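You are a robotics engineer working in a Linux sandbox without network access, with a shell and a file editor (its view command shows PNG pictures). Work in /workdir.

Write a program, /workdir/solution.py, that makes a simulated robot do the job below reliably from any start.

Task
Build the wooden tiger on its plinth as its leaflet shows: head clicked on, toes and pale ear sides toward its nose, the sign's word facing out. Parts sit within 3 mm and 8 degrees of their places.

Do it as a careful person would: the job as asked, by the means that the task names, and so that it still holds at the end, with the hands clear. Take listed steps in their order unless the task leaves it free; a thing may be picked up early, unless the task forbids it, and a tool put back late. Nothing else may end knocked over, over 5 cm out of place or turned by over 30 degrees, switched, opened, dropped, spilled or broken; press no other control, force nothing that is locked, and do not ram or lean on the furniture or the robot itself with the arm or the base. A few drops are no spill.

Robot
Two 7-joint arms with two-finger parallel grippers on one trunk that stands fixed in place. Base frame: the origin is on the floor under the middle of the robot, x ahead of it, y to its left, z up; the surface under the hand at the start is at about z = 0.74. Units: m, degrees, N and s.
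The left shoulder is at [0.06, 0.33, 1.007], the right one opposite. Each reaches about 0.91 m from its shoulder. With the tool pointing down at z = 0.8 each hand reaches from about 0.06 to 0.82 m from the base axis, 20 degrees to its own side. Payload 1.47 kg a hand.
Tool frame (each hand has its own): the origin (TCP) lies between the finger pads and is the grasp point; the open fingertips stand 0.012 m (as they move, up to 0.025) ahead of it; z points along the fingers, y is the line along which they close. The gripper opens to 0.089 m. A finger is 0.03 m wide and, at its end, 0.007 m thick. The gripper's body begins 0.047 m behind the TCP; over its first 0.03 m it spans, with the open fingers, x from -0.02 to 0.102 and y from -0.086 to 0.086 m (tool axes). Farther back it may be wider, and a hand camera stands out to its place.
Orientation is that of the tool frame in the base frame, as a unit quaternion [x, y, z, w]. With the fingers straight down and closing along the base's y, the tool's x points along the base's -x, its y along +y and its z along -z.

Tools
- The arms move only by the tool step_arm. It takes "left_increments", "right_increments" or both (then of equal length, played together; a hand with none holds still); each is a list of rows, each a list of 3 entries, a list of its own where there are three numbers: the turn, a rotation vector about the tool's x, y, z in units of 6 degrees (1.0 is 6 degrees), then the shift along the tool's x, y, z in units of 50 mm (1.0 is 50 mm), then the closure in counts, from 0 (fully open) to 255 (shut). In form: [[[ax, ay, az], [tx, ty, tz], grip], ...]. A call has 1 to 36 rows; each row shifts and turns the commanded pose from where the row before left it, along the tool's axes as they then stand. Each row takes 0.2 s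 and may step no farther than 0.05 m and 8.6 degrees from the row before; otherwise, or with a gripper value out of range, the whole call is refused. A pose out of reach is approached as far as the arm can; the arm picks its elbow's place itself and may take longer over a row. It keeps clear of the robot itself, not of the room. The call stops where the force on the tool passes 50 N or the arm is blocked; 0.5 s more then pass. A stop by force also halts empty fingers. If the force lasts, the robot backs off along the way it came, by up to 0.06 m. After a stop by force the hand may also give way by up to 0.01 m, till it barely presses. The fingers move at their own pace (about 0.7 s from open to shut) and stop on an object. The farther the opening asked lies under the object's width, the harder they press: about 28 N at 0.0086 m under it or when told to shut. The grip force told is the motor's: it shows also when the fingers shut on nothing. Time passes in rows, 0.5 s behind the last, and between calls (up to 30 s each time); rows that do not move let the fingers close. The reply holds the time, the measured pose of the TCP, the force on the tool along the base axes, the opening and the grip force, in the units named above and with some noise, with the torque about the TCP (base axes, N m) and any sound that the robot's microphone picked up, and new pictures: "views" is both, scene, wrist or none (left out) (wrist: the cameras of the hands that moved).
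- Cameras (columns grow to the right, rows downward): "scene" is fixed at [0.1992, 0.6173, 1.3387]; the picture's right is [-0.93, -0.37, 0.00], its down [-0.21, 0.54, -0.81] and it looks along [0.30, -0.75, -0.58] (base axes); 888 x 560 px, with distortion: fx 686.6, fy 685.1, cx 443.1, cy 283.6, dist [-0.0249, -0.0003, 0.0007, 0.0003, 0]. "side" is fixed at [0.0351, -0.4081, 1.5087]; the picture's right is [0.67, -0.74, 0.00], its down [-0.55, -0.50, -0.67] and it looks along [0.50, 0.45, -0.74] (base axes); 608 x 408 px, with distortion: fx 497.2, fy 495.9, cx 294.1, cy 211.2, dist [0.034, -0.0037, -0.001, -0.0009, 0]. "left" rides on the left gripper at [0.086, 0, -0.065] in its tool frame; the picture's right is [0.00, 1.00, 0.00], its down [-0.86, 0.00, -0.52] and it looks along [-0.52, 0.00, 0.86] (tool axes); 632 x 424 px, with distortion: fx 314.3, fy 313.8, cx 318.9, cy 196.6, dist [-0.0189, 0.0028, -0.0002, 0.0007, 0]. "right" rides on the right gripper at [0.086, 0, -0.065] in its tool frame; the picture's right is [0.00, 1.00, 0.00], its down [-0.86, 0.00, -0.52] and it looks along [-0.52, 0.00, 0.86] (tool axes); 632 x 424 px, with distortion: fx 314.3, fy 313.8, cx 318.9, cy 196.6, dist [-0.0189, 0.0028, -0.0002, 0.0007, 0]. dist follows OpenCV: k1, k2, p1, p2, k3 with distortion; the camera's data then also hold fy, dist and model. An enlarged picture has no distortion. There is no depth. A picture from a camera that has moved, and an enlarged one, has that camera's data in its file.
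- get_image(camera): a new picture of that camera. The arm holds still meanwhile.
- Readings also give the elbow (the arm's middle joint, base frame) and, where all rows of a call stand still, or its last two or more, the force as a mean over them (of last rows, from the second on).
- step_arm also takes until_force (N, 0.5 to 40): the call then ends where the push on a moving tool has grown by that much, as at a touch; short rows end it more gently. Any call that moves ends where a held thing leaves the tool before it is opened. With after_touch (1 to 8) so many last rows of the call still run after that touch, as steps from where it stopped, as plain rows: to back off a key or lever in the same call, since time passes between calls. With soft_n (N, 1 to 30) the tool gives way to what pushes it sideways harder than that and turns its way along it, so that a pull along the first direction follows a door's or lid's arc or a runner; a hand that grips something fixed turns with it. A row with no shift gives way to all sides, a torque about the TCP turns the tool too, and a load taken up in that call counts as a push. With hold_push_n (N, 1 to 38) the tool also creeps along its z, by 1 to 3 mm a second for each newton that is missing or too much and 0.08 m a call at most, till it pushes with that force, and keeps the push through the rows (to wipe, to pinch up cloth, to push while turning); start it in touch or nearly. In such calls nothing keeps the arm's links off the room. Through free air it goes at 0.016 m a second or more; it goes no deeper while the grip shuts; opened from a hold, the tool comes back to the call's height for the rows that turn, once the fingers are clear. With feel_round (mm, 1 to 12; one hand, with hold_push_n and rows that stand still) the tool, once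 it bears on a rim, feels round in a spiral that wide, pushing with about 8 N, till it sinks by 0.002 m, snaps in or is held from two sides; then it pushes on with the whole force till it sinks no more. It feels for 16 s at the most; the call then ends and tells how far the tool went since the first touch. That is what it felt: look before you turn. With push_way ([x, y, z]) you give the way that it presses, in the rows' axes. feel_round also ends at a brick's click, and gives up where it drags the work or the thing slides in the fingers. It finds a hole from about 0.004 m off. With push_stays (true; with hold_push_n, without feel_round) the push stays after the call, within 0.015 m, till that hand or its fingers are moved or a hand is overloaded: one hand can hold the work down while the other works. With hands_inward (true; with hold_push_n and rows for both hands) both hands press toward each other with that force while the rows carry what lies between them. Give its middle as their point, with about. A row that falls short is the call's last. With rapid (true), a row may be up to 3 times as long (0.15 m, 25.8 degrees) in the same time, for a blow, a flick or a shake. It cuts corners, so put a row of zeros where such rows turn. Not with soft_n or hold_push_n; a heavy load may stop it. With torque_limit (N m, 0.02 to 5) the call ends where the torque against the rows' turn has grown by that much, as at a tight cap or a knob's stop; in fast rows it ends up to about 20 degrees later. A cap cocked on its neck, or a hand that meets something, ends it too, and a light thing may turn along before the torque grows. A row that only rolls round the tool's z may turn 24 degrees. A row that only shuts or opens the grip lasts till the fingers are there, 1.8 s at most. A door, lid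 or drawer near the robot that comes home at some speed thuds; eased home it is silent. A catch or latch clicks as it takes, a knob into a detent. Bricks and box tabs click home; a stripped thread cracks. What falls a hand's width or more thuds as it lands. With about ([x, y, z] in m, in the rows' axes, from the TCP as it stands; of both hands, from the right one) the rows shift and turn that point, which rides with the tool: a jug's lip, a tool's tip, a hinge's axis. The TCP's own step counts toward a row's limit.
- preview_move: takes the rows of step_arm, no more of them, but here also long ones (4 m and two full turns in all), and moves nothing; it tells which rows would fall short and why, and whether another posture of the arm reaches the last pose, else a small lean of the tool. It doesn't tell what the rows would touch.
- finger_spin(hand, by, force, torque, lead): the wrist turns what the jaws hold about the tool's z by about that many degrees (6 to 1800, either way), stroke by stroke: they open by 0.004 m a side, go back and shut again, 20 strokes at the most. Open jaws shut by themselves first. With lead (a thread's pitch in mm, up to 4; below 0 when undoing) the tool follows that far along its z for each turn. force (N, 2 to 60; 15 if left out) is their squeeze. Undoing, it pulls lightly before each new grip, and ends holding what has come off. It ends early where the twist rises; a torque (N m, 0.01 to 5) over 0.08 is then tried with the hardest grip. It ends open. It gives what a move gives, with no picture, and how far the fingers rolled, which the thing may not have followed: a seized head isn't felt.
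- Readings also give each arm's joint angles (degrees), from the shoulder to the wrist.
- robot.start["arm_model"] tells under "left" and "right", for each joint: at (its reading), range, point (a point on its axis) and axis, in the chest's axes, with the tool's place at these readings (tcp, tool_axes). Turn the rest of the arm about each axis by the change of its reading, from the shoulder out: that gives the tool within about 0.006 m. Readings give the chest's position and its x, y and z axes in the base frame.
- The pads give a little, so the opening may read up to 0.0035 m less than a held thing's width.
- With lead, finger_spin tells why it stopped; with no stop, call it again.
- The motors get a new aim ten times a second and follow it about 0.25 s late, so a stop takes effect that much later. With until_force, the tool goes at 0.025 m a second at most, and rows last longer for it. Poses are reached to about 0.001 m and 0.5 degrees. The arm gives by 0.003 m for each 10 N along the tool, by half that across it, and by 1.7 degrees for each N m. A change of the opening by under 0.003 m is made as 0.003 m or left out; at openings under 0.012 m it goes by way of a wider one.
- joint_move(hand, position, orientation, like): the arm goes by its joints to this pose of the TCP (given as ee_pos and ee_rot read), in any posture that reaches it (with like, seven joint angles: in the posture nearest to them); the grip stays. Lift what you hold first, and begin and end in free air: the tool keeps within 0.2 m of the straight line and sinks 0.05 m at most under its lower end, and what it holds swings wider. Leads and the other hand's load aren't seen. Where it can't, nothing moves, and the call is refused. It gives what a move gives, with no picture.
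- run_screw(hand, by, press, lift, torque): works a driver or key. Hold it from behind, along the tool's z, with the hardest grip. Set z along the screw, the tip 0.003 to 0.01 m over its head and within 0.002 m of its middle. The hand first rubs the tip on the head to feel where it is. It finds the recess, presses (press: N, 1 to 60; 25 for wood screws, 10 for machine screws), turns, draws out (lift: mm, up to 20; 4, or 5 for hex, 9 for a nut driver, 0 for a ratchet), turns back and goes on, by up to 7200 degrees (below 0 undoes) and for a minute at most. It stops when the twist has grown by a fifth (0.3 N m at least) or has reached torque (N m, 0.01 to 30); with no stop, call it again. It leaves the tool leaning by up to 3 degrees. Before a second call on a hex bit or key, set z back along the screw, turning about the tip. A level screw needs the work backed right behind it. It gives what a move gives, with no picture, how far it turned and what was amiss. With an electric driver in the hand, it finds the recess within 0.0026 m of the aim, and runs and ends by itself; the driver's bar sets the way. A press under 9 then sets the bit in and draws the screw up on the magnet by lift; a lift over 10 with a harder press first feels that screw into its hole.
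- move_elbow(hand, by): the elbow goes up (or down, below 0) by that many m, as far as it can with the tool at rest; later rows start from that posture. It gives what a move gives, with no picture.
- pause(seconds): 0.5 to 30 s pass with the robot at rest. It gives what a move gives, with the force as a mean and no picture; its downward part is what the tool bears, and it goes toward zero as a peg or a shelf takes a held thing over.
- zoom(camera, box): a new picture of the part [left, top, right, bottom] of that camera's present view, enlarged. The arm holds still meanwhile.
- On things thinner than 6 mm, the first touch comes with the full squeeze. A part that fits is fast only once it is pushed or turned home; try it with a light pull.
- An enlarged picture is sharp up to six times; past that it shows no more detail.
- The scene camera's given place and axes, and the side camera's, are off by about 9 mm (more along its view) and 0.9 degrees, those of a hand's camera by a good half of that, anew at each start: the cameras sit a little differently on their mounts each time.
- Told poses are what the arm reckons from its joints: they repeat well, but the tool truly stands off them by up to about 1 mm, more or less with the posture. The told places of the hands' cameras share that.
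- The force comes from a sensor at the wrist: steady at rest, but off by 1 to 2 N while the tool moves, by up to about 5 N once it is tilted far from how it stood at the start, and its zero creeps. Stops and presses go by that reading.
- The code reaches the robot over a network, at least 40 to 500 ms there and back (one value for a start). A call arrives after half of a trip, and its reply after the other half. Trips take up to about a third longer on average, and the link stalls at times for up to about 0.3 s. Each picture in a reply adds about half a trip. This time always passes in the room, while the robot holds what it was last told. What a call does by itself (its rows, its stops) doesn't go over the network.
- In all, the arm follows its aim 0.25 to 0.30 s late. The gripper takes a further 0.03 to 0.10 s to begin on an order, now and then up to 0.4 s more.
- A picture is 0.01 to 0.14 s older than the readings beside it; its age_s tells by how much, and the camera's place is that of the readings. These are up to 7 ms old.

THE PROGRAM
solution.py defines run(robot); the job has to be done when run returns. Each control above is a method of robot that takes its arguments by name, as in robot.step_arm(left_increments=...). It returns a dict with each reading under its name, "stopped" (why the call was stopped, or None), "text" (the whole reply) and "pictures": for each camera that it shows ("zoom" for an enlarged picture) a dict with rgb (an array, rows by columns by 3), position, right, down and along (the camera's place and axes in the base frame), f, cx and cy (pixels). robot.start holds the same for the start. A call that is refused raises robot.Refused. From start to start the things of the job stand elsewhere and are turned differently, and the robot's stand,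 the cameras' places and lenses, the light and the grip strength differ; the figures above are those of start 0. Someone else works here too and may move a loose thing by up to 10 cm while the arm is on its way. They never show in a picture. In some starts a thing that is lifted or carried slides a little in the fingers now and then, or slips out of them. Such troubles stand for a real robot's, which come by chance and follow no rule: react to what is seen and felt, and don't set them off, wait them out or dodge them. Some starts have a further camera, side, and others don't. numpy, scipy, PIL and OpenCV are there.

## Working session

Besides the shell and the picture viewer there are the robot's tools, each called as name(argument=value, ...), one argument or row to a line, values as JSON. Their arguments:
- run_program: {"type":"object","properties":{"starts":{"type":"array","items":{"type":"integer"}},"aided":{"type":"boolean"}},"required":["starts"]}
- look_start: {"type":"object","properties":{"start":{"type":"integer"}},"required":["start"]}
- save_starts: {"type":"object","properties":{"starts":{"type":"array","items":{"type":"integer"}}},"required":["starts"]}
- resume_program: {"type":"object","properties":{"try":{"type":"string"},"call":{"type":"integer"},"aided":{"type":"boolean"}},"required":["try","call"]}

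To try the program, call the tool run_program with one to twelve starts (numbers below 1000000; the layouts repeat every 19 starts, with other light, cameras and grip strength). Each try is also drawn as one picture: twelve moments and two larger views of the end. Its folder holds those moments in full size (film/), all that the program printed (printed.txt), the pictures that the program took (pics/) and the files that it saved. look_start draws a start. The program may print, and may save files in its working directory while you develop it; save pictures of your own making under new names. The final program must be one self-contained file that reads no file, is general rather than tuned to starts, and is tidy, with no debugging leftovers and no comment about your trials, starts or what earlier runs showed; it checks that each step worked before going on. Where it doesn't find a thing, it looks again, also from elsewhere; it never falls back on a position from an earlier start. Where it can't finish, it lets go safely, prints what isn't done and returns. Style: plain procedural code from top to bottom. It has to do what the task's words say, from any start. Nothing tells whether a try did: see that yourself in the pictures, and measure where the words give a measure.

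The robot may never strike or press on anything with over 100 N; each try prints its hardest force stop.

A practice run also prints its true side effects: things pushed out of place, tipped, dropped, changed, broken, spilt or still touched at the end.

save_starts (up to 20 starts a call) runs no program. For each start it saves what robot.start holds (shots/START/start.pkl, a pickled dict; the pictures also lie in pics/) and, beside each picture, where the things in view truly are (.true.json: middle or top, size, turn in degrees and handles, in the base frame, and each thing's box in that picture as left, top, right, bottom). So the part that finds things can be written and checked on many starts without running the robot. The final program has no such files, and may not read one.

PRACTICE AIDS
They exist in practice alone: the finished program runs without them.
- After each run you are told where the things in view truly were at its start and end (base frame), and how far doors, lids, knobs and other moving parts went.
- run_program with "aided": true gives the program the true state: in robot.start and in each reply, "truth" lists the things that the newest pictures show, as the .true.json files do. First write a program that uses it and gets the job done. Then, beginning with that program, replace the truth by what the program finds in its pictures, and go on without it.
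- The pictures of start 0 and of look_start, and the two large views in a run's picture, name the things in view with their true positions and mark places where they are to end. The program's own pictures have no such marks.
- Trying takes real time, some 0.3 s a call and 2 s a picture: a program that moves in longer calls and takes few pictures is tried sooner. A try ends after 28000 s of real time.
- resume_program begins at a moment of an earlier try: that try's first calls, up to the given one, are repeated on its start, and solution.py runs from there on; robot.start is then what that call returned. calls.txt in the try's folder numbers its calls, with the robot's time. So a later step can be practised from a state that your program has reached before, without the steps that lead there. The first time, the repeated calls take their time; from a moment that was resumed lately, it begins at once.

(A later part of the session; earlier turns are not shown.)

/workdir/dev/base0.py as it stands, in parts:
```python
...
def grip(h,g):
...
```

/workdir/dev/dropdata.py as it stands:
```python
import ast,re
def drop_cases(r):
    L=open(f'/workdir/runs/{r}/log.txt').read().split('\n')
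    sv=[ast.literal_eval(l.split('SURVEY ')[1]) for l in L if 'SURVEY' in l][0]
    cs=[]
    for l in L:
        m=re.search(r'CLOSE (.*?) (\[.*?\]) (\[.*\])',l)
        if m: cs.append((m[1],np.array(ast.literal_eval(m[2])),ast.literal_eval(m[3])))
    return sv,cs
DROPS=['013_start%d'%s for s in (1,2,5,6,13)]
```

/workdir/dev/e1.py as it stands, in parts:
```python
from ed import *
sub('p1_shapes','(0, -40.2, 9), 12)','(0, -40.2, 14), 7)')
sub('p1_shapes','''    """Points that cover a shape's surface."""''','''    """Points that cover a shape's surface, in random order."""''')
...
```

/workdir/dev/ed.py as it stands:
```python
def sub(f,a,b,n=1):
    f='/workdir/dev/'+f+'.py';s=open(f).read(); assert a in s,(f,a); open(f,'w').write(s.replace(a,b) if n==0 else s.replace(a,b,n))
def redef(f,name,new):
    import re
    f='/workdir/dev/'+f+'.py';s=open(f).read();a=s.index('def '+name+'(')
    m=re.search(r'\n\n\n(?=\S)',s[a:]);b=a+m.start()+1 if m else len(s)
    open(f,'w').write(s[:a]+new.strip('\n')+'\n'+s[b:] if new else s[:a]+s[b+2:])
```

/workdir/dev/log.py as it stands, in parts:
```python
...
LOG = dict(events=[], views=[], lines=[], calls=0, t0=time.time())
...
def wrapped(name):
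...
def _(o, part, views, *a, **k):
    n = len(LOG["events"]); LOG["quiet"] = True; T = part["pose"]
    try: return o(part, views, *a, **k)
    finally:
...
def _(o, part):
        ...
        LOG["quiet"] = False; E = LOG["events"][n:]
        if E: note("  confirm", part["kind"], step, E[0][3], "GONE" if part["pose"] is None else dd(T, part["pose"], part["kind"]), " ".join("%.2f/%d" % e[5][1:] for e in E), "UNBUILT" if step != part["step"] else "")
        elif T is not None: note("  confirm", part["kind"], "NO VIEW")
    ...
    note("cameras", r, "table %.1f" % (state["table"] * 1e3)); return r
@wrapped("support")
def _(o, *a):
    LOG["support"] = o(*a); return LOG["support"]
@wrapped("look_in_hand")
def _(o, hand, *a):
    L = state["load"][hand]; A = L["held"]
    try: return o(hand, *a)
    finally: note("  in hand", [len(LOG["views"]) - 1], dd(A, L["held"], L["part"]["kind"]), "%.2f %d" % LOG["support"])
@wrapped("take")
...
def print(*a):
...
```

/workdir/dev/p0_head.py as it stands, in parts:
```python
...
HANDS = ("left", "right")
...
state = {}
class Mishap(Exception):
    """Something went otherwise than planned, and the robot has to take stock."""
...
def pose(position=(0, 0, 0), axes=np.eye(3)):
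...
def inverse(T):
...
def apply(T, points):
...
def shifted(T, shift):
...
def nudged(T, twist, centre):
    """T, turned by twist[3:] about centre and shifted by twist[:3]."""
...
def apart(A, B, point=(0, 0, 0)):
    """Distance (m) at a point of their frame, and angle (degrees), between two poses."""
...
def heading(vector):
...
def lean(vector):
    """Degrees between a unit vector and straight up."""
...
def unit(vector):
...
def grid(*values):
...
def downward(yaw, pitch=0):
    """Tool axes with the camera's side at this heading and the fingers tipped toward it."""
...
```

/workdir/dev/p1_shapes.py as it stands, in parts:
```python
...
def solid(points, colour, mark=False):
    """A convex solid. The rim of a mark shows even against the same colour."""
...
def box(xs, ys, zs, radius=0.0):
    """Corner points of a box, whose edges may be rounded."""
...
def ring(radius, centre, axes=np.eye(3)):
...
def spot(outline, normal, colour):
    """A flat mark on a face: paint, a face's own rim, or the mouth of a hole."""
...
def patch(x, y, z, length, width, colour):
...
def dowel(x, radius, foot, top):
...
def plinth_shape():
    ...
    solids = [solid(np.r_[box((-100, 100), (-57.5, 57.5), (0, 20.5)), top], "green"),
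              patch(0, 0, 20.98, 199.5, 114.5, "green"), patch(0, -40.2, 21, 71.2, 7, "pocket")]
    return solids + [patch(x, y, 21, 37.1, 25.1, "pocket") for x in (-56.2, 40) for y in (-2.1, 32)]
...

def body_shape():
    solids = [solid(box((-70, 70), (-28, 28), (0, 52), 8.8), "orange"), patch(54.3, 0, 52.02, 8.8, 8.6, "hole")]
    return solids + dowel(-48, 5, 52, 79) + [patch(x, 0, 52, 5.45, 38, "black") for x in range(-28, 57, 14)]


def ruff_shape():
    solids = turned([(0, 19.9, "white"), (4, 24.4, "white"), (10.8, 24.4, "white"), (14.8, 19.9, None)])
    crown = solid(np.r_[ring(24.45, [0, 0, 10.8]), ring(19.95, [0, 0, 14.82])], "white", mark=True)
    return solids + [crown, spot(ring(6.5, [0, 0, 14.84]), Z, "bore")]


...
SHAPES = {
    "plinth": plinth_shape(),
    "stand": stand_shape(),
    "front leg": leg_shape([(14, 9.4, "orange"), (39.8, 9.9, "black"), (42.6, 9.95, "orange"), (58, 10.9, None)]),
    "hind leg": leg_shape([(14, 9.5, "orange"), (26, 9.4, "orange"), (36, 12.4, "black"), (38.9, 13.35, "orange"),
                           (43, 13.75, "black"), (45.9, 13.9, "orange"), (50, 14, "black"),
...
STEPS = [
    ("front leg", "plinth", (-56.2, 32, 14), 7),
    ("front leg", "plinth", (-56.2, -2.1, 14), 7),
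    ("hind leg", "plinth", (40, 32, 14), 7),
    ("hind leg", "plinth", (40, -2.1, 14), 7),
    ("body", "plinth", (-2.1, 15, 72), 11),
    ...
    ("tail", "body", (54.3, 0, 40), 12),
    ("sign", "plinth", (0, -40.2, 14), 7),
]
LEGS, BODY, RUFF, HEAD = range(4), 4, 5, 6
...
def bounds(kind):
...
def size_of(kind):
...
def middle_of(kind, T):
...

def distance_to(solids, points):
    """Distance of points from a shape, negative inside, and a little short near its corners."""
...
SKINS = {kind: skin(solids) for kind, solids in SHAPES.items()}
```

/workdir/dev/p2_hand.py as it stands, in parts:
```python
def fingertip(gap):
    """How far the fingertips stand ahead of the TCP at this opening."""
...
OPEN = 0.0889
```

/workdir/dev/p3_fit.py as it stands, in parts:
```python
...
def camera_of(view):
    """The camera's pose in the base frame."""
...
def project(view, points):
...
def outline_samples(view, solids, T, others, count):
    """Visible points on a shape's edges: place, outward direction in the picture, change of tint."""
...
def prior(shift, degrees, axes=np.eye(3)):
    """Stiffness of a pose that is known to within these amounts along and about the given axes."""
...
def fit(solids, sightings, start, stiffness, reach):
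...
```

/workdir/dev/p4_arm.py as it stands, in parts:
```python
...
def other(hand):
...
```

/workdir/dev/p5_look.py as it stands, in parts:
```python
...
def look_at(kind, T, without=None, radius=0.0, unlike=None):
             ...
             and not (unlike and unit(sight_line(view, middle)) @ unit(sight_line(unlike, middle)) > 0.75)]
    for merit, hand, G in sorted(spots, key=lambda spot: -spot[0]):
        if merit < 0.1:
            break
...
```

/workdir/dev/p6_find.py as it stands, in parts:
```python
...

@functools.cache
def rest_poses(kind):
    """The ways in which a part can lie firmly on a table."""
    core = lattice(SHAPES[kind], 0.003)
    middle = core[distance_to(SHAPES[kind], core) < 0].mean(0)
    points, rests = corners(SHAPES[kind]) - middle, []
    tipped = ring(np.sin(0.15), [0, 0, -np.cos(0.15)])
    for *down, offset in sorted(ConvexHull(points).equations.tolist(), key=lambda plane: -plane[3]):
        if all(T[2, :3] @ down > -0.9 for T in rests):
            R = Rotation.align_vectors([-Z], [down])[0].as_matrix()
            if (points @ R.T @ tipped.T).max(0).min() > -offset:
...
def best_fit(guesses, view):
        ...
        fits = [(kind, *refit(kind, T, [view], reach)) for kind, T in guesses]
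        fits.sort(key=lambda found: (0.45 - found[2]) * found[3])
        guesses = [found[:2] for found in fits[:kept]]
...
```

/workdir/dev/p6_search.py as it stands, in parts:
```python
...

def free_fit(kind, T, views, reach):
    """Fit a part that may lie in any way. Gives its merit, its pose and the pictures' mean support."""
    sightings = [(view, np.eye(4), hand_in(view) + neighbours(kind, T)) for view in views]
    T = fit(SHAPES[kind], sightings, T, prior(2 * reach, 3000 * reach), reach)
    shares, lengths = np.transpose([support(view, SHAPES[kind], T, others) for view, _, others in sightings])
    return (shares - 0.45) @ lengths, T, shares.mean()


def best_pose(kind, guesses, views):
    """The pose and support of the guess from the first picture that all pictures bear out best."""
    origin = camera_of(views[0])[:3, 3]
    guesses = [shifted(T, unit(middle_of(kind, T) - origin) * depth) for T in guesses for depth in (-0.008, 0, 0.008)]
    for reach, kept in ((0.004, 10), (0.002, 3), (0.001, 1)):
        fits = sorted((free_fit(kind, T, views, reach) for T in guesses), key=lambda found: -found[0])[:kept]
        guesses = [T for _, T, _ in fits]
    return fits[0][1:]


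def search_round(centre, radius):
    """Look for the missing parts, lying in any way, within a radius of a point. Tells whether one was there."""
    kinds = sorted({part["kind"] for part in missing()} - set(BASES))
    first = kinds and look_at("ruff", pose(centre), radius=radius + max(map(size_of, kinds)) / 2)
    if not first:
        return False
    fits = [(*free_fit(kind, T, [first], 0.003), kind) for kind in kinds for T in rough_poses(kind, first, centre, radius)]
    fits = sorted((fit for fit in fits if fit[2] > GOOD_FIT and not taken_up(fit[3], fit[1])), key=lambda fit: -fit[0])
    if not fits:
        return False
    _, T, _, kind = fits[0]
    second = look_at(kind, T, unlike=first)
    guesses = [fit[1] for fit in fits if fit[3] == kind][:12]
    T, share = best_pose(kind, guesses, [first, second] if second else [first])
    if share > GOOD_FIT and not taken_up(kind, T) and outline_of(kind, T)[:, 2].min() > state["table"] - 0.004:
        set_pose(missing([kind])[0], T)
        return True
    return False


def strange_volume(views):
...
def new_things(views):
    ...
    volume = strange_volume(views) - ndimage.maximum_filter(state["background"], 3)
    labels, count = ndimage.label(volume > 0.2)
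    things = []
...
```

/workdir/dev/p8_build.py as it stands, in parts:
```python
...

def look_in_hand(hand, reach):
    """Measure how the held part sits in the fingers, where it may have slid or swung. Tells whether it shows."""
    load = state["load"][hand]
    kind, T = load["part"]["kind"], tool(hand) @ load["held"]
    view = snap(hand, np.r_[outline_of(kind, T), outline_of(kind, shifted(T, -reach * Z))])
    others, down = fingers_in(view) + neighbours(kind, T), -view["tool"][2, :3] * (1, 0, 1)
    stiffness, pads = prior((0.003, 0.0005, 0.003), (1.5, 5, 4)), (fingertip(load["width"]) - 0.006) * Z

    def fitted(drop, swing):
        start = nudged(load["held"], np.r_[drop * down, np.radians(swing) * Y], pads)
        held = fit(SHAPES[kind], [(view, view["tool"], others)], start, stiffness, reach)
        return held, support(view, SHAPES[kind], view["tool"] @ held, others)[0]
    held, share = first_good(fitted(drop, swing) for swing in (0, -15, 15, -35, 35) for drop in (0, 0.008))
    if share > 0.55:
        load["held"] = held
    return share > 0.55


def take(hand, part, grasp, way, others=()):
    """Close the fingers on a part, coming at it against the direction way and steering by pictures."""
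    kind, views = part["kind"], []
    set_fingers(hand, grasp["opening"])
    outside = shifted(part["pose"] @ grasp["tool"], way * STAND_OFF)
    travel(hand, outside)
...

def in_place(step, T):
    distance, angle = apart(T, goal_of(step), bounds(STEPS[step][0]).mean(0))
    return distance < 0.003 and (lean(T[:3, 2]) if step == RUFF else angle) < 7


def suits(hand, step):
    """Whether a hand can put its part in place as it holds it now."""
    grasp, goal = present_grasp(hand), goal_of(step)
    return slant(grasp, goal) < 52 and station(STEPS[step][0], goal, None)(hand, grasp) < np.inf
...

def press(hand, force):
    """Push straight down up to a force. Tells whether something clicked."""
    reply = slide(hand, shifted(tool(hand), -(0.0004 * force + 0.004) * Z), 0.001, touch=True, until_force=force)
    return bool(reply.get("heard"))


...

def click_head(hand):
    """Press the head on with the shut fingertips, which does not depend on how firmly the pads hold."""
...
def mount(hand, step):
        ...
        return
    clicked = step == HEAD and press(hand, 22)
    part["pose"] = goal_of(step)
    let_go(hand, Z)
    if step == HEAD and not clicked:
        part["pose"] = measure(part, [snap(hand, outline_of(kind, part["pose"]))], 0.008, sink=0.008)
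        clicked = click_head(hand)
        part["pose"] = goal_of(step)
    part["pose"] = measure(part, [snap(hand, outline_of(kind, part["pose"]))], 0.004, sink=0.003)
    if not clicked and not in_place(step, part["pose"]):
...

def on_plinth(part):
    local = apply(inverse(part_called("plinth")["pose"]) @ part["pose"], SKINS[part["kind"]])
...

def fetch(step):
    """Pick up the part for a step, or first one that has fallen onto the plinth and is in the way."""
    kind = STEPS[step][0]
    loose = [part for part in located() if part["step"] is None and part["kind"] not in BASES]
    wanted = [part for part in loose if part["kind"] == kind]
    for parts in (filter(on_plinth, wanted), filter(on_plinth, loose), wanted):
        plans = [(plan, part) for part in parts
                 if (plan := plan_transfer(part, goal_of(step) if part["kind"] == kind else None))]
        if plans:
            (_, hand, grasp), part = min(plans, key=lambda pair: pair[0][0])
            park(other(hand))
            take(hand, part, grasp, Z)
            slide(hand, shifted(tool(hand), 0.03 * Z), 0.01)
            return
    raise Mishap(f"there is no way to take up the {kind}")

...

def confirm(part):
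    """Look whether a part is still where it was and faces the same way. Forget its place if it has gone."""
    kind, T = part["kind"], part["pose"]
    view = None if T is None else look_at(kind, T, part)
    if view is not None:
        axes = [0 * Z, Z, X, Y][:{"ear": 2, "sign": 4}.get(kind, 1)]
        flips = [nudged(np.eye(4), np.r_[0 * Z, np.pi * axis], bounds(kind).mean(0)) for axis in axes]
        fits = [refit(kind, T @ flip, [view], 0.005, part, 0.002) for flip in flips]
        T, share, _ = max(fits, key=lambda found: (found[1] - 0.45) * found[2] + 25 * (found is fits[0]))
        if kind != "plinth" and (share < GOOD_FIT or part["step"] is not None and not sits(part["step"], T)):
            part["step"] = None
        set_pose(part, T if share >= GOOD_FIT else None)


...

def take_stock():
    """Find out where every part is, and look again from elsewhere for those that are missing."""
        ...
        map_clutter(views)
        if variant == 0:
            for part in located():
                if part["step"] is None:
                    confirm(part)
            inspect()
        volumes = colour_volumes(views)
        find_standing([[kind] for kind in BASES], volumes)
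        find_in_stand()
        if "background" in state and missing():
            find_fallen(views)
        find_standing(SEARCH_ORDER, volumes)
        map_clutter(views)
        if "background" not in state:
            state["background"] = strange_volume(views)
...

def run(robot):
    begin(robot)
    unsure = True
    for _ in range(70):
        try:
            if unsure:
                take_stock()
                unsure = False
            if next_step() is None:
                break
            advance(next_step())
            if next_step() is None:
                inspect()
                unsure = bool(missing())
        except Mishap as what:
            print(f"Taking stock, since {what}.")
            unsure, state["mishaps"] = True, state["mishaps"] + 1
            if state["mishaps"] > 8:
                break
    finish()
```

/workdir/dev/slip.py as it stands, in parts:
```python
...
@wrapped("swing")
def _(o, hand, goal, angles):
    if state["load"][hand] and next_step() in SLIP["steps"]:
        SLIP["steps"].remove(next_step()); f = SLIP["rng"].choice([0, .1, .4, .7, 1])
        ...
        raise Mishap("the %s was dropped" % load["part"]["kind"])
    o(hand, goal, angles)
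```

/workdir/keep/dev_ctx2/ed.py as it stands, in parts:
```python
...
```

```bash
cd /workdir/dev && PYTHONPATH=. python - <<'EOF'
from ed import *
sub('p1_shapes','patch(0, -40.2, 21, 71.2, 7, "pocket")','patch(0, -40.5, 21, 71.2, 6.8, "pocket")')
sub('p1_shapes','(0, -40.2, 14), 7)','(0, -40.5, 14), 7)')
sub('p1_shapes','''def distance_to(''','''@functools.cache
def twins(kind):
    """The turns, starting with none, after which a part looks much the same."""
    if kind.endswith("leg"):
        return [nudged(np.eye(4), np.r_[0 * Z, angle * Z], 0.006 * X) for angle in np.radians(range(0, 360, 30))]
    axes = [0 * Z, Z, X, Y][:{"ear": 2, "sign": 4, "body": 4}.get(kind, 1)]
    return [nudged(np.eye(4), np.r_[0 * Z, np.pi * axis], (0, 0, 0.026 if kind == "body" else 0.017)) for axis in axes]


def distance_to(''')
redef('p4_arm','swing','''
def swing(hand, goal, angles, halvings=0):
    """Go to a pose by the joints, in halves if the way strays far from a straight line or is refused."""
    path = np.linspace(reading(hand, "joint angles"), angles, 25)
    places = np.array([chain(hand, values)[2][:3, 3] for values in path])
    astray = np.linalg.norm(places - np.linspace(places[0], places[-1], len(places)), axis=1).max()
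    if astray < 0.12 and places[:, 2].min() > places[[0, -1], 2].min() - 0.03:
        told = goal @ inverse(state["offset"][hand])
        try:
            move(hand, "joint_move", hand=hand, position=told[:3, 3].tolist(), like=angles.tolist(),
                 orientation=Rotation.from_matrix(told[:3, :3]).as_quat().tolist())
            return
        except Mishap as what:
            if halvings > 2 or not isinstance(what.__cause__, state["robot"].Refused):
                raise
    swing(hand, chain(hand, path[12])[2] @ state["offset"][hand], path[12], halvings + 1)
    swing(hand, goal, angles, halvings + 1)
''')
redef('p5_look','measure','''
def merit(fitted):
    """How much speaks for a (pose, support, length of edge) fit against others."""
    return (fitted[1] - 0.45) * fitted[2]


def measure(part, views, reach, least=GOOD_FIT, **options):
    """A part's pose from pictures of its place. Raises a mishap if it is not there."""
    shifts = np.r_[[0 * Z], ring(reach, 0)[::4], ring(2 * reach, 0)[::2]]
    T, share, _ = first_good(refit(part["kind"], shifted(part["pose"], shift), views, reach, part, **options)
                             for shift in shifts)
    if share < least:
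        raise Mishap(f"the {part['kind']} is not where it was")
    return T
''')
sub('p5_look','''    for merit, hand, G in sorted(spots, key=lambda spot: -spot[0]):
        if merit < 0.1:''','''    for worth, hand, G in sorted(spots, key=lambda spot: -spot[0]):
        if worth < 0.1:''')
sub('p6_find','fits.sort(key=lambda found: (0.45 - found[2]) * found[3])','fits.sort(key=lambda found: -merit(found[1:]))')
redef('p6_search','free_fit','''
def free_fit(kind, T, views, reach):
    """Fit a part that may lie in any way. Gives its pose, the pictures' support and the length of its edges."""
    sightings = [(view, np.eye(4), hand_in(view) + neighbours(kind, T)) for view in views]
    T = fit(SHAPES[kind], sightings, T, prior(2 * reach, 12), reach)
    shares, lengths = np.transpose([support(view, SHAPES[kind], T, others) for view, _, others in sightings])
    scales = [project(view, middle_of(kind, T))[1] / view["f"] / 0.0003 for view in views]
    return T, shares.mean(), lengths @ np.sqrt(scales)
''')
redef('p6_search','best_pose','''
def best_pose(kind, guesses, views):
    """The pose and support that all pictures bear out best, starting from guesses that fit the first one."""
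    origin = camera_of(views[0])[:3, 3]
    guesses = [shifted(T, unit(middle_of(kind, T) - origin) * depth) for T in guesses for depth in (-0.008, 0, 0.008)]
    for reach, kept, turns in ((0.004, 3, twins(kind)), (0.003, 6, [np.eye(4)]), (0.0015, 1, [])):
        fits = sorted((free_fit(kind, T, views, reach) for T in guesses), key=merit, reverse=True)
        guesses = [T @ twin for T, _, _ in fits[:kept] for twin in turns]
    return fits[0][:2]


def rests(kind, T):
    """Whether a part at this pose lies on the table or on a known part, and not in one."""
    gap = outline_of(kind, T)[:, 2].min() - state["table"]
    return gap > -0.004 and clearance(SHAPES[kind], T, obstacles()) < 0.005 and not taken_up(kind, T)
''')
redef('p6_search','search_round','''
def search_round(centre, radius):
    """Look for the missing parts, lying in any way, within a radius of a point. Tells whether one was there."""
    kinds = sorted({part["kind"] for part in missing()} - set(BASES), key=size_of, reverse=True)
    first = kinds and look_at("ruff", pose(centre), radius=radius + size_of(kinds[0]) / 2)
    found = []
    for kind in kinds if first else ():
        reach = max(0.003, size_of(kind) / 25)
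        fits = [free_fit(kind, T, [first], reach) for T in rough_poses(kind, first, centre, radius)]
        fits = sorted((fit for fit in fits if fit[1] > 0.5 and not taken_up(kind, fit[0])), key=merit, reverse=True)
        if fits:
            found.append((merit(fits[0]), kind, [T for T, _, _ in fits[:12]]))
    for _, kind, guesses in sorted(found, key=lambda item: -item[0]):
        second = look_at(kind, guesses[0], radius=size_of(kind) / 2 + 0.005, unlike=first)
        T, share = best_pose(kind, guesses, [first, second] if second else [first])
        if share > (0.65 if second else 0.85) and rests(kind, T):
            set_pose(missing([kind])[0], T)
            return True
    return False
''')
sub('p6_search','''    labels, count = ndimage.label(volume > 0.2)''','''    beyond = cKDTree(state["bare"][:, :2]).query(grid(*[np.arange(*span, CELL) for span in AREA.T]))[0] > 0.09
    volume[beyond.reshape(volume.shape[:2])] = 0
    labels, count = ndimage.label(volume > 0.2)''')
# p8
redef('p8_build','look_in_hand','''
def look_in_hand(hand, reach):
    """Measure how the held part sits in the fingers, where it may have slid or swung.

    Tells whether it is as the picture shows, as far as other parts let it be seen.
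    """
    load = state["load"][hand]
    kind, T = load["part"]["kind"], tool(hand) @ load["held"]
    view = snap(hand, np.r_[outline_of(kind, T), outline_of(kind, shifted(T, -reach * Z))])
    others, down = fingers_in(view) + neighbours(kind, T), -view["tool"][2, :3] * (1, 0, 1)
    if support(view, SHAPES[kind], T, others)[1] < 0.3 * support(view, SHAPES[kind], T, fingers_in(view))[1]:
        return True
    stiffness, pads = prior((0.003, 0.0005, 0.003), (1.5, 5, 4)), (fingertip(load["width"]) - 0.006) * Z

    def fitted(drop, angle):
        start = nudged(load["held"], np.r_[drop * down, np.radians(angle) * Y], pads)
        held = fit(SHAPES[kind], [(view, view["tool"], others)], start, stiffness, reach)
        return held, support(view, SHAPES[kind], view["tool"] @ held, others)[0]
    held, share = first_good(fitted(drop, angle) for angle in (0, -15, 15, -35, 35) for drop in (0, 0.008))
    if share > 0.55:
        load["held"] = held
    return share > 0.55
''')
redef('p8_build','in_place','''
def in_place(step, T):
    """Whether a part is in its place, allowing for the error of a single look. A head that is not clicked on stands proud."""
    middle = bounds(STEPS[step][0]).mean(0)
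    off = apply(T, middle) - apply(goal_of(step), middle)
    angle = lean(T[:3, 2]) if step == RUFF else apart(T, goal_of(step))[1]
    return np.linalg.norm(off[:2]) < 0.0045 and abs(off[2]) < 0.003 and angle < 7
''')
redef('p8_build','press','''
def press(hand, force):
    """Push straight down up to a force, which the arm meets with about a millimetre of give for each newton."""
    return slide(hand, shifted(tool(hand), -(0.001 * force + 0.002) * Z), 0.001, touch=True, until_force=force)
''')
redef('p8_build','click_head','''
def click_head(hand, force):
    """Press the head on with the shut fingertips, since it would slide in a grip. Tells whether it clicked."""
    head = part_called("head")
    across = head["pose"][:3, :3] @ X * np.sign(tool(hand)[:3, 0] @ head["pose"][:3, 0])
    top = apply(head["pose"], (0, 0, bounds("head")[1, 2] + fingertip(0)))
    G = pose(top, downward(heading(across)))
    travel(hand, shifted(G, 0.05 * Z))
    set_fingers(hand, 0)
    slide(hand, shifted(G, 0.006 * Z), 0.01)
    slide(hand, shifted(G, -0.006 * Z), 0.001, touch=True, until_force=4)
    replies = [press(hand, force), slide(hand, shifted(G, 0.06 * Z), 0.01)]
    set_fingers(hand, OPEN)
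    return any("snap" in str(reply.get("heard")) for reply in replies)
''')
sub('p8_build','''    clicked = step == HEAD and press(hand, 22)
    part["pose"] = goal_of(step)
    let_go(hand, Z)
    if step == HEAD and not clicked:
        part["pose"] = measure(part, [snap(hand, outline_of(kind, part["pose"]))], 0.008, sink=0.008)
        clicked = click_head(hand)
        part["pose"] = goal_of(step)
''','''    if step == HEAD:
        press(hand, 11)
    part["pose"], clicked = goal_of(step), False
    let_go(hand, Z)
    for force in (26, 38) if step == HEAD else ():
        if not clicked:
            part["pose"] = measure(part, [snap(hand, outline_of(kind, part["pose"]))], 0.008, sink=0.008)
            clicked = click_head(hand, force)
            part["pose"] = goal_of(step)
''')
redef('p8_build','on_plinth','''
def loose():
    return [part for part in located() if part["step"] is None and part["kind"] not in BASES]


def litter():
    """The loose parts that have fallen onto the plinth, the topmost first."""
    plinth, found = part_called("plinth")["pose"], []
    for part in loose() if plinth is not None else ():
        local = apply(inverse(plinth) @ part["pose"], SKINS[part["kind"]])
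        if (np.abs(local[:, :2]) < bounds("plinth")[1, :2]).all(1).any():
            found.append(part)
    return sorted(found, key=lambda part: -middle_of(part["kind"], part["pose"])[2])


def blocked(step):
    """Whether a fallen part lies where a step's part has to go."""
    return any(clearance(SHAPES[STEPS[step][0]], shifted(goal_of(step), lift * Z), outline) < 0.004
               for outline in [apply(part["pose"], SKINS[part["kind"]]) for part in litter()] for lift in (0, 0.03))
''')
redef('p8_build','fetch','''
def fetch(step):
    """Pick up the part for a step, but first whatever has fallen onto the plinth."""
    kind = None if step is None else STEPS[step][0]
    for parts in [[part] for part in litter()] + [[part for part in loose() if part["kind"] == kind]]:
        plans = [(plan, part) for part in parts
                 if (plan := plan_transfer(part, goal_of(step) if part["kind"] == kind else None))]
        if plans:
            (_, hand, grasp), part = min(plans, key=lambda pair: pair[0][0])
            park(other(hand))
            take(hand, part, grasp, Z)
            slide(hand, shifted(tool(hand), 0.03 * Z), 0.01)
            return
    raise Mishap(f"there is no way to take up the {kind or 'fallen part'}")
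''')
redef('p8_build','advance','''
def holder():
    return next((hand for hand in HANDS if state["load"][hand]), None)


def advance(step):
    """Do the next thing that a step needs, or with no step, clear the plinth."""
    hand = holder()
    load = state["load"].get(hand)
    if load is None:
        fetch(step)
    elif step is None or load["part"]["kind"] != STEPS[step][0] or load["misses"] > 3 or blocked(step):
        set_aside(hand)
    elif suits(hand, step):
        mount(hand, step)
    elif not (look_in_hand(hand, 0.005) and pass_over(hand, goal_of(step))):
        set_aside(hand)
''')
redef('p8_build','confirm','''
def confirm(part):
    """Look whether a part is still where it was and faces the same way. Forget its place if it has gone."""
    kind = part["kind"]
    view = None if part["pose"] is None else look_at(kind, part["pose"], part)
    if view is not None:
        near = measure(part, [view], 0.005, 0, sink=0.002)
        fits = [refit(kind, near @ twin, [view], 0.002, part, 0.002) for twin in twins(kind)]
        T, share, _ = max(fits, key=lambda fitted: merit(fitted) * (1.15 if fitted is fits[0] else 1))
        if share < GOOD_FIT or part["step"] is not None and not sits(part["step"], T):
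            part["step"] = None
        set_pose(part, T if share >= GOOD_FIT else None)
''')
sub('p8_build','''        if variant == 0:
            for part in located():
                if part["step"] is None:
                    confirm(part)
            inspect()
        volumes = colour_volumes(views)
        find_standing([[kind] for kind in BASES], volumes)
''','''        volumes = colour_volumes(views)
        for kind in BASES:
            find_base(part_called(kind), volumes)
        if variant == 0:
            for part in loose():
                confirm(part)
            inspect()
''')
sub('p8_build','''def take_stock(''','''def find_base(base, volumes):
    """Find the plinth or the stand. If it shows nowhere, it is still in its place, under something that fell."""
    last = base["pose"]
    confirm(base)
    find_standing([[base["kind"]]], volumes)
    if base["pose"] is None:
        set_pose(base, last)


def take_stock(''')
redef('p8_build','run','''
def run(robot):
    begin(robot)
    unsure = True
    for _ in range(90):
        try:
            if unsure:
                take_stock()
                unsure = False
            if next_step() is None and not litter() and not holder():
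                break
            advance(next_step())
            if next_step() is None and not holder():
                inspect()
                unsure = bool(missing())
        except Mishap as what:
            print(f"Taking stock, since {what}.")
            unsure, state["mishaps"] = True, state["mishaps"] + 1
            if state["mishaps"] > 8:
                break
    finish()
''')
sub('slip','def _(o, hand, goal, angles):\n    if state["load"][hand] and next_step() in','def _(o, hand, goal, angles, *a):\n    if state["load"][hand] and next_step() in')
sub('slip','    o(hand, goal, angles)\n','    o(hand, goal, angles, *a)\n')
sub('log','''" ".join("%.2f/%d" % e[5][1:] for e in E)''','''" ".join("%.2f/%d" % e[5][1:] for e in E[-len(twins(part["kind"])):][:4])''')
sub('log','''    n = len(LOG["events"]); LOG["quiet"] = True; T = part["pose"]
    try: return o(part, views, *a, **k)''','''    if LOG.get("quiet"): return o(part, views, *a, **k)
    n = len(LOG["events"]); LOG["quiet"] = True; T = part["pose"]
    try: return o(part, views, *a, **k)''')
sub('log','''@wrapped("support")
def _(o, *a):
    LOG["support"] = o(*a); return LOG["support"]''','''@wrapped("first_good")
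def _(o, fits):
    r = o(fits); LOG["support"] = r[1]; return r''')
sub('log','''    L = state["load"][hand]; A = L["held"]''','''    L = state["load"][hand]; A = L["held"]; LOG["support"] = -1''')
sub('log','"%.2f %d" % LOG["support"]','"%.2f" % LOG["support"]')
EOF
cat > t_s2.py <<'EOF'
exec(open('/workdir/dev/env.py').read())
d=load_run('015_start0');pl=d['views'][119]['state']['parts'][0]['pose']
for ns,kinds,c,rad in (((131,),('body','front leg','ruff'),(557,45,760),.07),((155,156),('body',),(557,45,760),.07),((60,61),('hind leg',),(530,-82,754),.05)):
    V=[get_view(d,n) for n in ns];set_pose(part_called('plinth'),pl)
    if ns[0]>100:
        for k in (0,1): b=built(k);b['pose']=b['step']=None
    for kind in kinds:
        F=sorted([free_fit(kind,T,V[:1],max(.003,size_of(kind)/25)) for T in rough_poses(kind,V[0],np.array(c)/1e3,rad)],key=merit,reverse=True)
        T,s=best_pose(kind,[f[0] for f in F[:12]],V)
        print(ns,kind,[(round(f[1],2),int(f[2])) for f in F[:3]],round(s,2),np.round(middle_of(kind,T)*1e3),T[2,:3],rests(kind,T))
        if kind=='body': set_pose(part_called('body'),T)
EOF
export OMP_NUM_THREADS=1 OPENBLAS_NUM_THREADS=1; python t_s2.py | sed 's/np.float64//g'
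```

```text
(131,) body [((0.55), 176), ((0.33), 489), ((0.34), 560)] 0.66 [600.   4. 747.] [ 0.77 -0.47  0.43] False
(131,) front leg [((0.5), 83), ((0.44), 199), ((0.43), 108)] 0.53 [601.  29. 751.] [ 0.27  0.37 -0.89] False
(131,) ruff [((0.75), 97), ((0.75), 94), ((0.72), 104)] 0.75 [543.  56. 765.] [ 0.34  0.94 -0.11] True
(155, 156) body [((0.83), 363), ((0.69), 341), ((0.69), 342)] 0.79 [581.   4. 786.] [-0.3  -0.95  0.04] True
(60, 61) hind leg [((0.89), 396), ((0.88), 393), ((0.87), 398)] 0.74 [544. -83. 750.] [ 0.93 -0.   -0.36] True
```

```bash
cd /workdir/dev && cat > t_s3.py <<'EOF'
exec(open('/workdir/dev/env.py').read())
d=load_run('015_start0');pl=d['views'][119]['state']['parts'][0]['pose']
V=[get_view(d,n) for n in (60,61)];kind='hind leg'
T=[e for e in d['events'] if e[3]==[61]][-1][2]
ims=[];lab=[]
F=[free_fit(kind,T@t,V,.003) for t in twins(kind)]
print([(round(f[1],2),int(f[2]),np.round(f[0][2,:3],1).tolist()) for f in F])
for k in (0,3,9): ims.append(overlay(V[1],[(SHAPES[kind],F[k][0])],neighbours(kind,F[k][0])));lab.append(str(k))
print([t for t in d['views'][69].get('truth') or []][:1])
v=get_view(d,131);set_pose(part_called('plinth'),pl)
for k in (0,1): b=built(k);b['pose']=b['step']=None
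T=[e for e in d['events'] if e[3]==[156]][-1][2]
f=free_fit('body',T,[v],.003);print(f[1:]);ims.append(overlay(v,[(SHAPES['body'],f[0])],neighbours('body',T)));lab.append('true')
P=rough_poses('body',v,np.array((.557,.045,.76)),.07)
print([tuple(np.round(np.multiply(apart(T,U,bounds('body').mean(0)),(1e3,1))).astype(int).tolist()) for U in P[:30]])
for U in P[:2]: ims.append(overlay(v,[(SHAPES['body'],U)]));lab.append('rough')
sheet(ims,'/workdir/pics/a.png',3,520,lab)
EOF
export OMP_NUM_THREADS=1 OPENBLAS_NUM_THREADS=1; python t_s3.py | sed 's/np.float64//g'
```

```text
[((0.74), 977, [0.9, -0.0, -0.4]), ((0.71), 991, [0.8, -0.4, -0.4]), ((0.57), 1100, [0.5, -0.8, -0.4]), ((0.59), 1113, [0.1, -0.9, -0.4]), ((0.58), 1111, [-0.4, -0.8, -0.4]), ((0.55), 1154, [-0.7, -0.5, -0.4]), ((0.62), 1096, [-0.9, -0.0, -0.4]), ((0.56), 1124, [-0.7, 0.5, -0.4]), ((0.59), 1122, [-0.5, 0.8, -0.4]), ((0.62), 1148, [0.1, 0.9, -0.4]), ((0.61), 1102, [0.4, 0.8, -0.4]), ((0.74), 1002, [0.8, 0.5, -0.4])]
[]
((0.7911516143414418), (402.0430904970328))
[(51, 75), (47, 161), (59, 83), (38, 97), (64, 156), (37, 87), (50, 160), (37, 105), (43, 81), (64, 172), (59, 168), (43, 151), (50, 105), (51, 157), (44, 142), (39, 103), (42, 100), (38, 58), (51, 176), (44, 104), (57, 69), (37, 109), (58, 171), (48, 113), (49, 177), (55, 179), (69, 93), (48, 166), (47, 83), (44, 57)]
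```

View /workdir/pics/a.png

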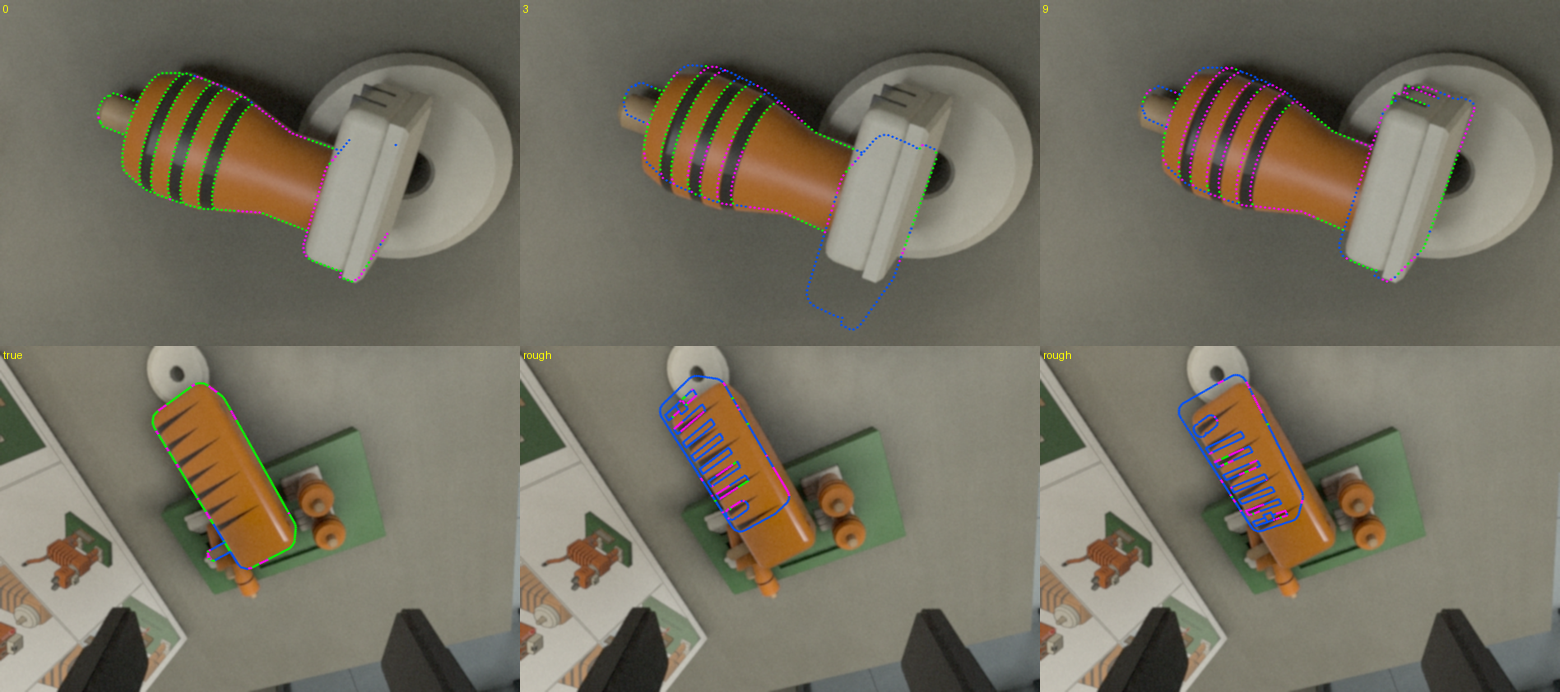

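```bash
cd /workdir/dev && cat > t_s4.py <<'EOF'
exec(open('/workdir/dev/env.py').read())
d=load_run('015_start0')
T=[e for e in d['events'] if e[3]==[156]][-1][2]
ims=[]
def rect(v,T,P,shape):
    px=project(v,apply(T,P/1000))[0].reshape(*shape,2).astype('f4');return cv2.remap(rgb_of(v),px,None,cv2.INTER_LINEAR)
for n in (156,120):
    v=get_view(d,n);U=fit(SHAPES['body'][:1],[(v,np.eye(4),[])],T,prior(.003,3),.003)
    s=np.sign(apply(inverse(U),camera_of(v)[:3,3])[1])
    zs=np.arange(56,-4,-.2);xs=np.arange(-75,75,.2);g=grid(zs,xs)
    im=rect(v,U,np.c_[g[:,1],np.full(len(g),28*s),g[:,0]],(len(zs),len(xs)))
    for z in range(0,56,10): cv2.line(im,(0,int((56-z)*5)),(749,int((56-z)*5)),(0,0,255),1)
    for x in range(-28,57,14): cv2.line(im,(int((x+75)*5),0),(int((x+75)*5),299),(0,255,0),1)
    ims.append(im)
sheet(ims,'/workdir/pics/a.png',2,750,['156','120'])
EOF
python t_s4.py
```

```text
(no output)
```

View /workdir/pics/a.png

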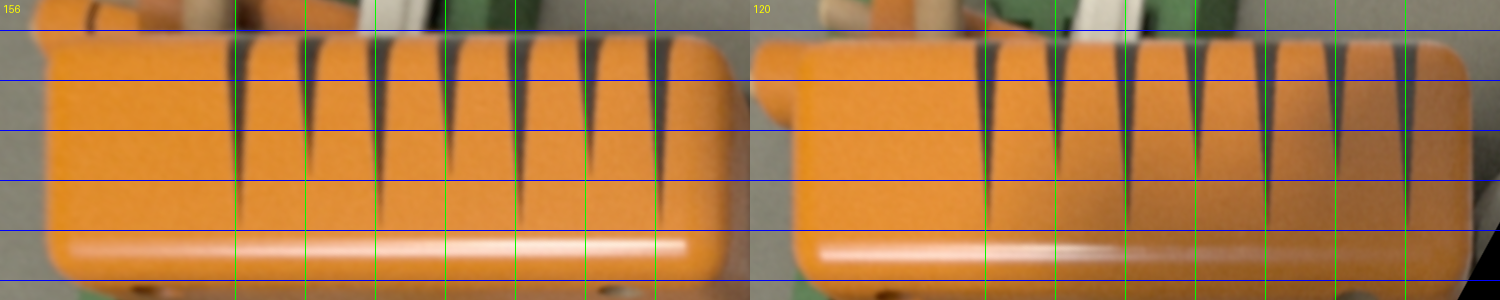

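```bash
cd /workdir/dev && PYTHONPATH=. python - <<'EOF'
from ed import *
redef('p1_shapes','body_shape','''
def body_shape():
    solids = [solid(box((-70, 70), (-28, 28), (0, 52), 8.8), "orange"), patch(54.3, 0, 52.02, 8.8, 8.6, "hole")]
    solids += [spot(ring(4.5, centre), Z, "hole") for centre in grid((-48, 48), (-17, 17), [0])]
    for x, low in zip(range(-28, 57, 14), itertools.cycle((18, 26))):
        solids.append(patch(x, 0, 52, 5.45, 38, "black"))
        solids += [spot(np.r_[grid((x - 2.1, x + 2.1), [y], [43]), grid((x - 0.6, x + 0.6), [y], [low])], Y, "black")
                   for y in (-28, 28)]
    return solids + dowel(-48, 5, 52, 79)
''')
redef('p6_search','free_fit','''
def free_fit(kind, T, views, reach):
    """Fit a part that may lie in any way. Gives its pose, the pictures' support and the length of its edges.

    Each picture is judged after a small fit of its own, as they disagree by the arm's error.
    """
    solids, others = SHAPES[kind], neighbours(kind, T)
    sightings = [(view, np.eye(4), hand_in(view) + others) for view in views]
    T = fit(solids, sightings, T, prior(2 * reach, 12), reach)
    own = [fit(solids, [sighting], T, prior(0.001, 0.5), 0.001) if len(views) > 1 else T for sighting in sightings]
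    shares, lengths = np.transpose([support(view, solids, U, hidden) for (view, _, hidden), U in zip(sightings, own)])
    scales = [project(view, middle_of(kind, T))[1] / view["f"] / 0.0003 for view in views]
    points = apply(T, SKINS[kind][:200])
    sunk = points[:, 2] < state["table"] - 0.002
    for body, place in others:
        sunk |= distance_to([body], apply(inverse(place), points)) < -0.002
    return T, shares.mean() - min(0.1, 2 * sunk.mean()), lengths @ np.sqrt(scales)
''')
EOF
export OMP_NUM_THREADS=1 OPENBLAS_NUM_THREADS=1; time python t_s2.py | sed 's/np.float64//g'
cat > t_search.py <<'EOF'
exec(open('/workdir/dev/env.py').read());exec(open('/workdir/dev/dropdata.py').read())
rng=np.random.default_rng(0)
for r in [DROPS[int(a)] for a in sys.argv[1:]]:
    d=load_run(r);sv,cs=drop_cases(r);o=[]
    for kind,c,ns in cs:
        if len(ns)<2: continue
        V=[get_view(d,n) for n in ns];t0=time.time()
        F=sorted([free_fit(kind,T,V[:1],max(.003,size_of(kind)/25)) for T in rough_poses(kind,V[0],c+rng.uniform(-.012,.012,3),.03)],key=merit,reverse=True)
        T,s=best_pose(kind,[f[0] for f in F[:12]],V)
        o.append('%s %.2f e%.0f %s %s'%(kind,s,np.linalg.norm(middle_of(kind,T)-c)*1e3,np.round(T[2,:3],1),'' if rests(kind,T) else 'NOREST'))
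    print(r,'; '.join(o))
EOF
(python t_search.py 0 1 2 > /tmp/a.txt 2>&1 & python t_search.py 3 4 > /tmp/b.txt 2>&1; wait); cat /tmp/a.txt /tmp/b.txt
```

```text
(131,) body [((0.29), 602), ((0.26), 517), ((0.17), 365)] 0.4 [597.  -5. 720.] [-0.47  0.51 -0.72] False
(131,) front leg [((0.33), 108), ((0.31), 113), ((0.28), 112)] 0.5 [608. 105. 769.] [ 0.25  0.97 -0.01] True
(131,) ruff [((0.65), 94), ((0.65), 97), ((0.64), 97)] 0.65 [543.  56. 765.] [ 0.34  0.94 -0.11] True
(155, 156) body [((0.81), 677), ((0.8), 677), ((0.8), 677)] 0.81 [581.   4. 786.] [-0.3  -0.95  0.04] True
(60, 61) hind leg [((0.89), 396), ((0.88), 393), ((0.87), 398)] 0.78 [542. -76. 757.] [ 0.11  0.9  -0.42] True
013_start1 front leg 0.94 e1 [ 0.  1. -0.] ; hind leg 0.94 e1 [-1.  0.  0.] ; ruff 0.92 e2 [0.1 0.5 0.8] ; ear 0.90 e2 [-1. -0.  0.] ; ear 0.92 e1 [ 0. -0.  1.] ; sign 0.84 e2 [ 0.   1.  -0.1] ; head 0.98 e1 [-0.  0.  1.] 
013_start2 front leg 0.91 e0 [-0. -1. -0.] ; hind leg 0.96 e1 [ 1.  -0.  -0.3] ; ruff 0.87 e1 [ 0. -0.  1.] ; ear 0.80 e2 [ 1. -0. -0.] ; ear 0.79 e2 [0.  1.  0.3] ; sign 0.79 e1 [0.  1.  0.1] ; head 0.98 e2 [-0. -0.  1.] 
013_start5 front leg 0.89 e1 [ 0.  1. -0.] ; hind leg 0.95 e1 [-1.  0.  0.] ; hind leg 0.88 e1 [0. 1. 0.] ; ruff 0.93 e1 [ 0. -0.  1.] ; ear 0.97 e2 [-1.  0. -0.] ; ear 0.72 e1 [-0.7 -0.4 -0.6] ; sign 0.95 e1 [-0. -1. -0.] ; head 0.93 e1 [ 0. -0. -1.] 
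013_start6 front leg 0.92 e2 [-1. -0. -0.] ; hind leg 0.90 e2 [-1.  0.  0.] ; ruff 0.88 e1 [ 0. -0.  1.] ; ear 0.58 e2 [-0.1  1.   0.3] ; ear 0.73 e1 [ 1.  -0.1 -0. ] ; sign 0.79 e2 [ 0.  -1.   0.1] ; head 0.99 e2 [-0. -0.  1.] 
013_start13 front leg 0.94 e1 [-1.  0. -0.] ; hind leg 0.93 e1 [0. 1. 0.] ; ruff 0.85 e1 [ 0. -0.  1.] ; ear 0.75 e2 [-0.   1.   0.2] ; ear 0.74 e1 [-0.9 -0.3 -0.3] ; sign 0.81 e2 [0. 1. 0.] ; head 0.95 e2 [-0.  0. -1.] 
real	1m2.081s
user	1m1.912s
sys	0m0.107s
```

```bash
cd /workdir/dev && cat > t_s4.py <<'EOF'
exec(open('/workdir/dev/env.py').read());exec(open('/workdir/dev/dropdata.py').read())
ims=[];lab=[]
for r,ns in (('013_start1',(51,52)),('013_start2',(51,52)),('013_start2',(53,54)),('013_start6',(51,52)),('013_start13',(51,52))):
    d=load_run(r);c=[x for x in drop_cases(r)[1] if x[2]==list(ns)][0][1];V=[get_view(d,n) for n in ns];kind='ear'
    F=sorted([free_fit(kind,T,V[:1],.003) for T in rough_poses(kind,V[0],c,.01)],key=merit,reverse=True)
    T,s=best_pose(kind,[f[0] for f in F[:12]],V)
    for v in V:
        U=fit(SHAPES[kind],[(v,np.eye(4),[])],T,prior(.001,.5),.001)
        p=project(v,middle_of(kind,U))[0];h=.024*v['f']/.28;k=160/h
        w=dict(v,f=v['f']*k,centre=(v['centre']-p)*k+160,size=np.array([320,320]),smooth=cv2.warpAffine(v['smooth'],np.array([[k,0,160-p[0]*k],[0,k,160-p[1]*k]]),(320,320),flags=cv2.INTER_CUBIC))
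        im=rgb_of(w,.55)
        for q in project(w,outline_samples(w,SHAPES[kind],U,[],150)[0])[0]: cv2.circle(im,tuple((q*16).astype(int)),14,(0,255,0),-1,cv2.LINE_AA,4)
        ims.append(im);lab.append('%s %.2f'%(r,s))
sheet(ims,'/workdir/pics/a.png',5,320,lab)
EOF
python t_s4.py; sed -i 's/rough_poses(kind,V\[0\],np.array(c)\/1e3,rad)/rough_poses(kind,V[0],np.maximum(np.array(c)\/1e3,(-9,-9,state["table"]+size_of(kind)\/5)),rad)/' t_s2.py; python t_s2.py | sed 's/np.float64//g' | head -3
```

```text
(131,) body [((0.4), 748), ((0.36), 710), ((0.35), 724)] 0.82 [581.   4. 787.] [-0.3  -0.95  0.02] True
(131,) front leg [((0.55), 134), ((0.53), 100), ((0.53), 98)] 0.66 [608. 105. 769.] [ 0.21  0.98 -0.  ] True
(131,) ruff [((0.52), 102), ((0.51), 107), ((0.51), 104)] 0.5 [567.  94. 785.] [ 0.04  0.93 -0.36] True
```

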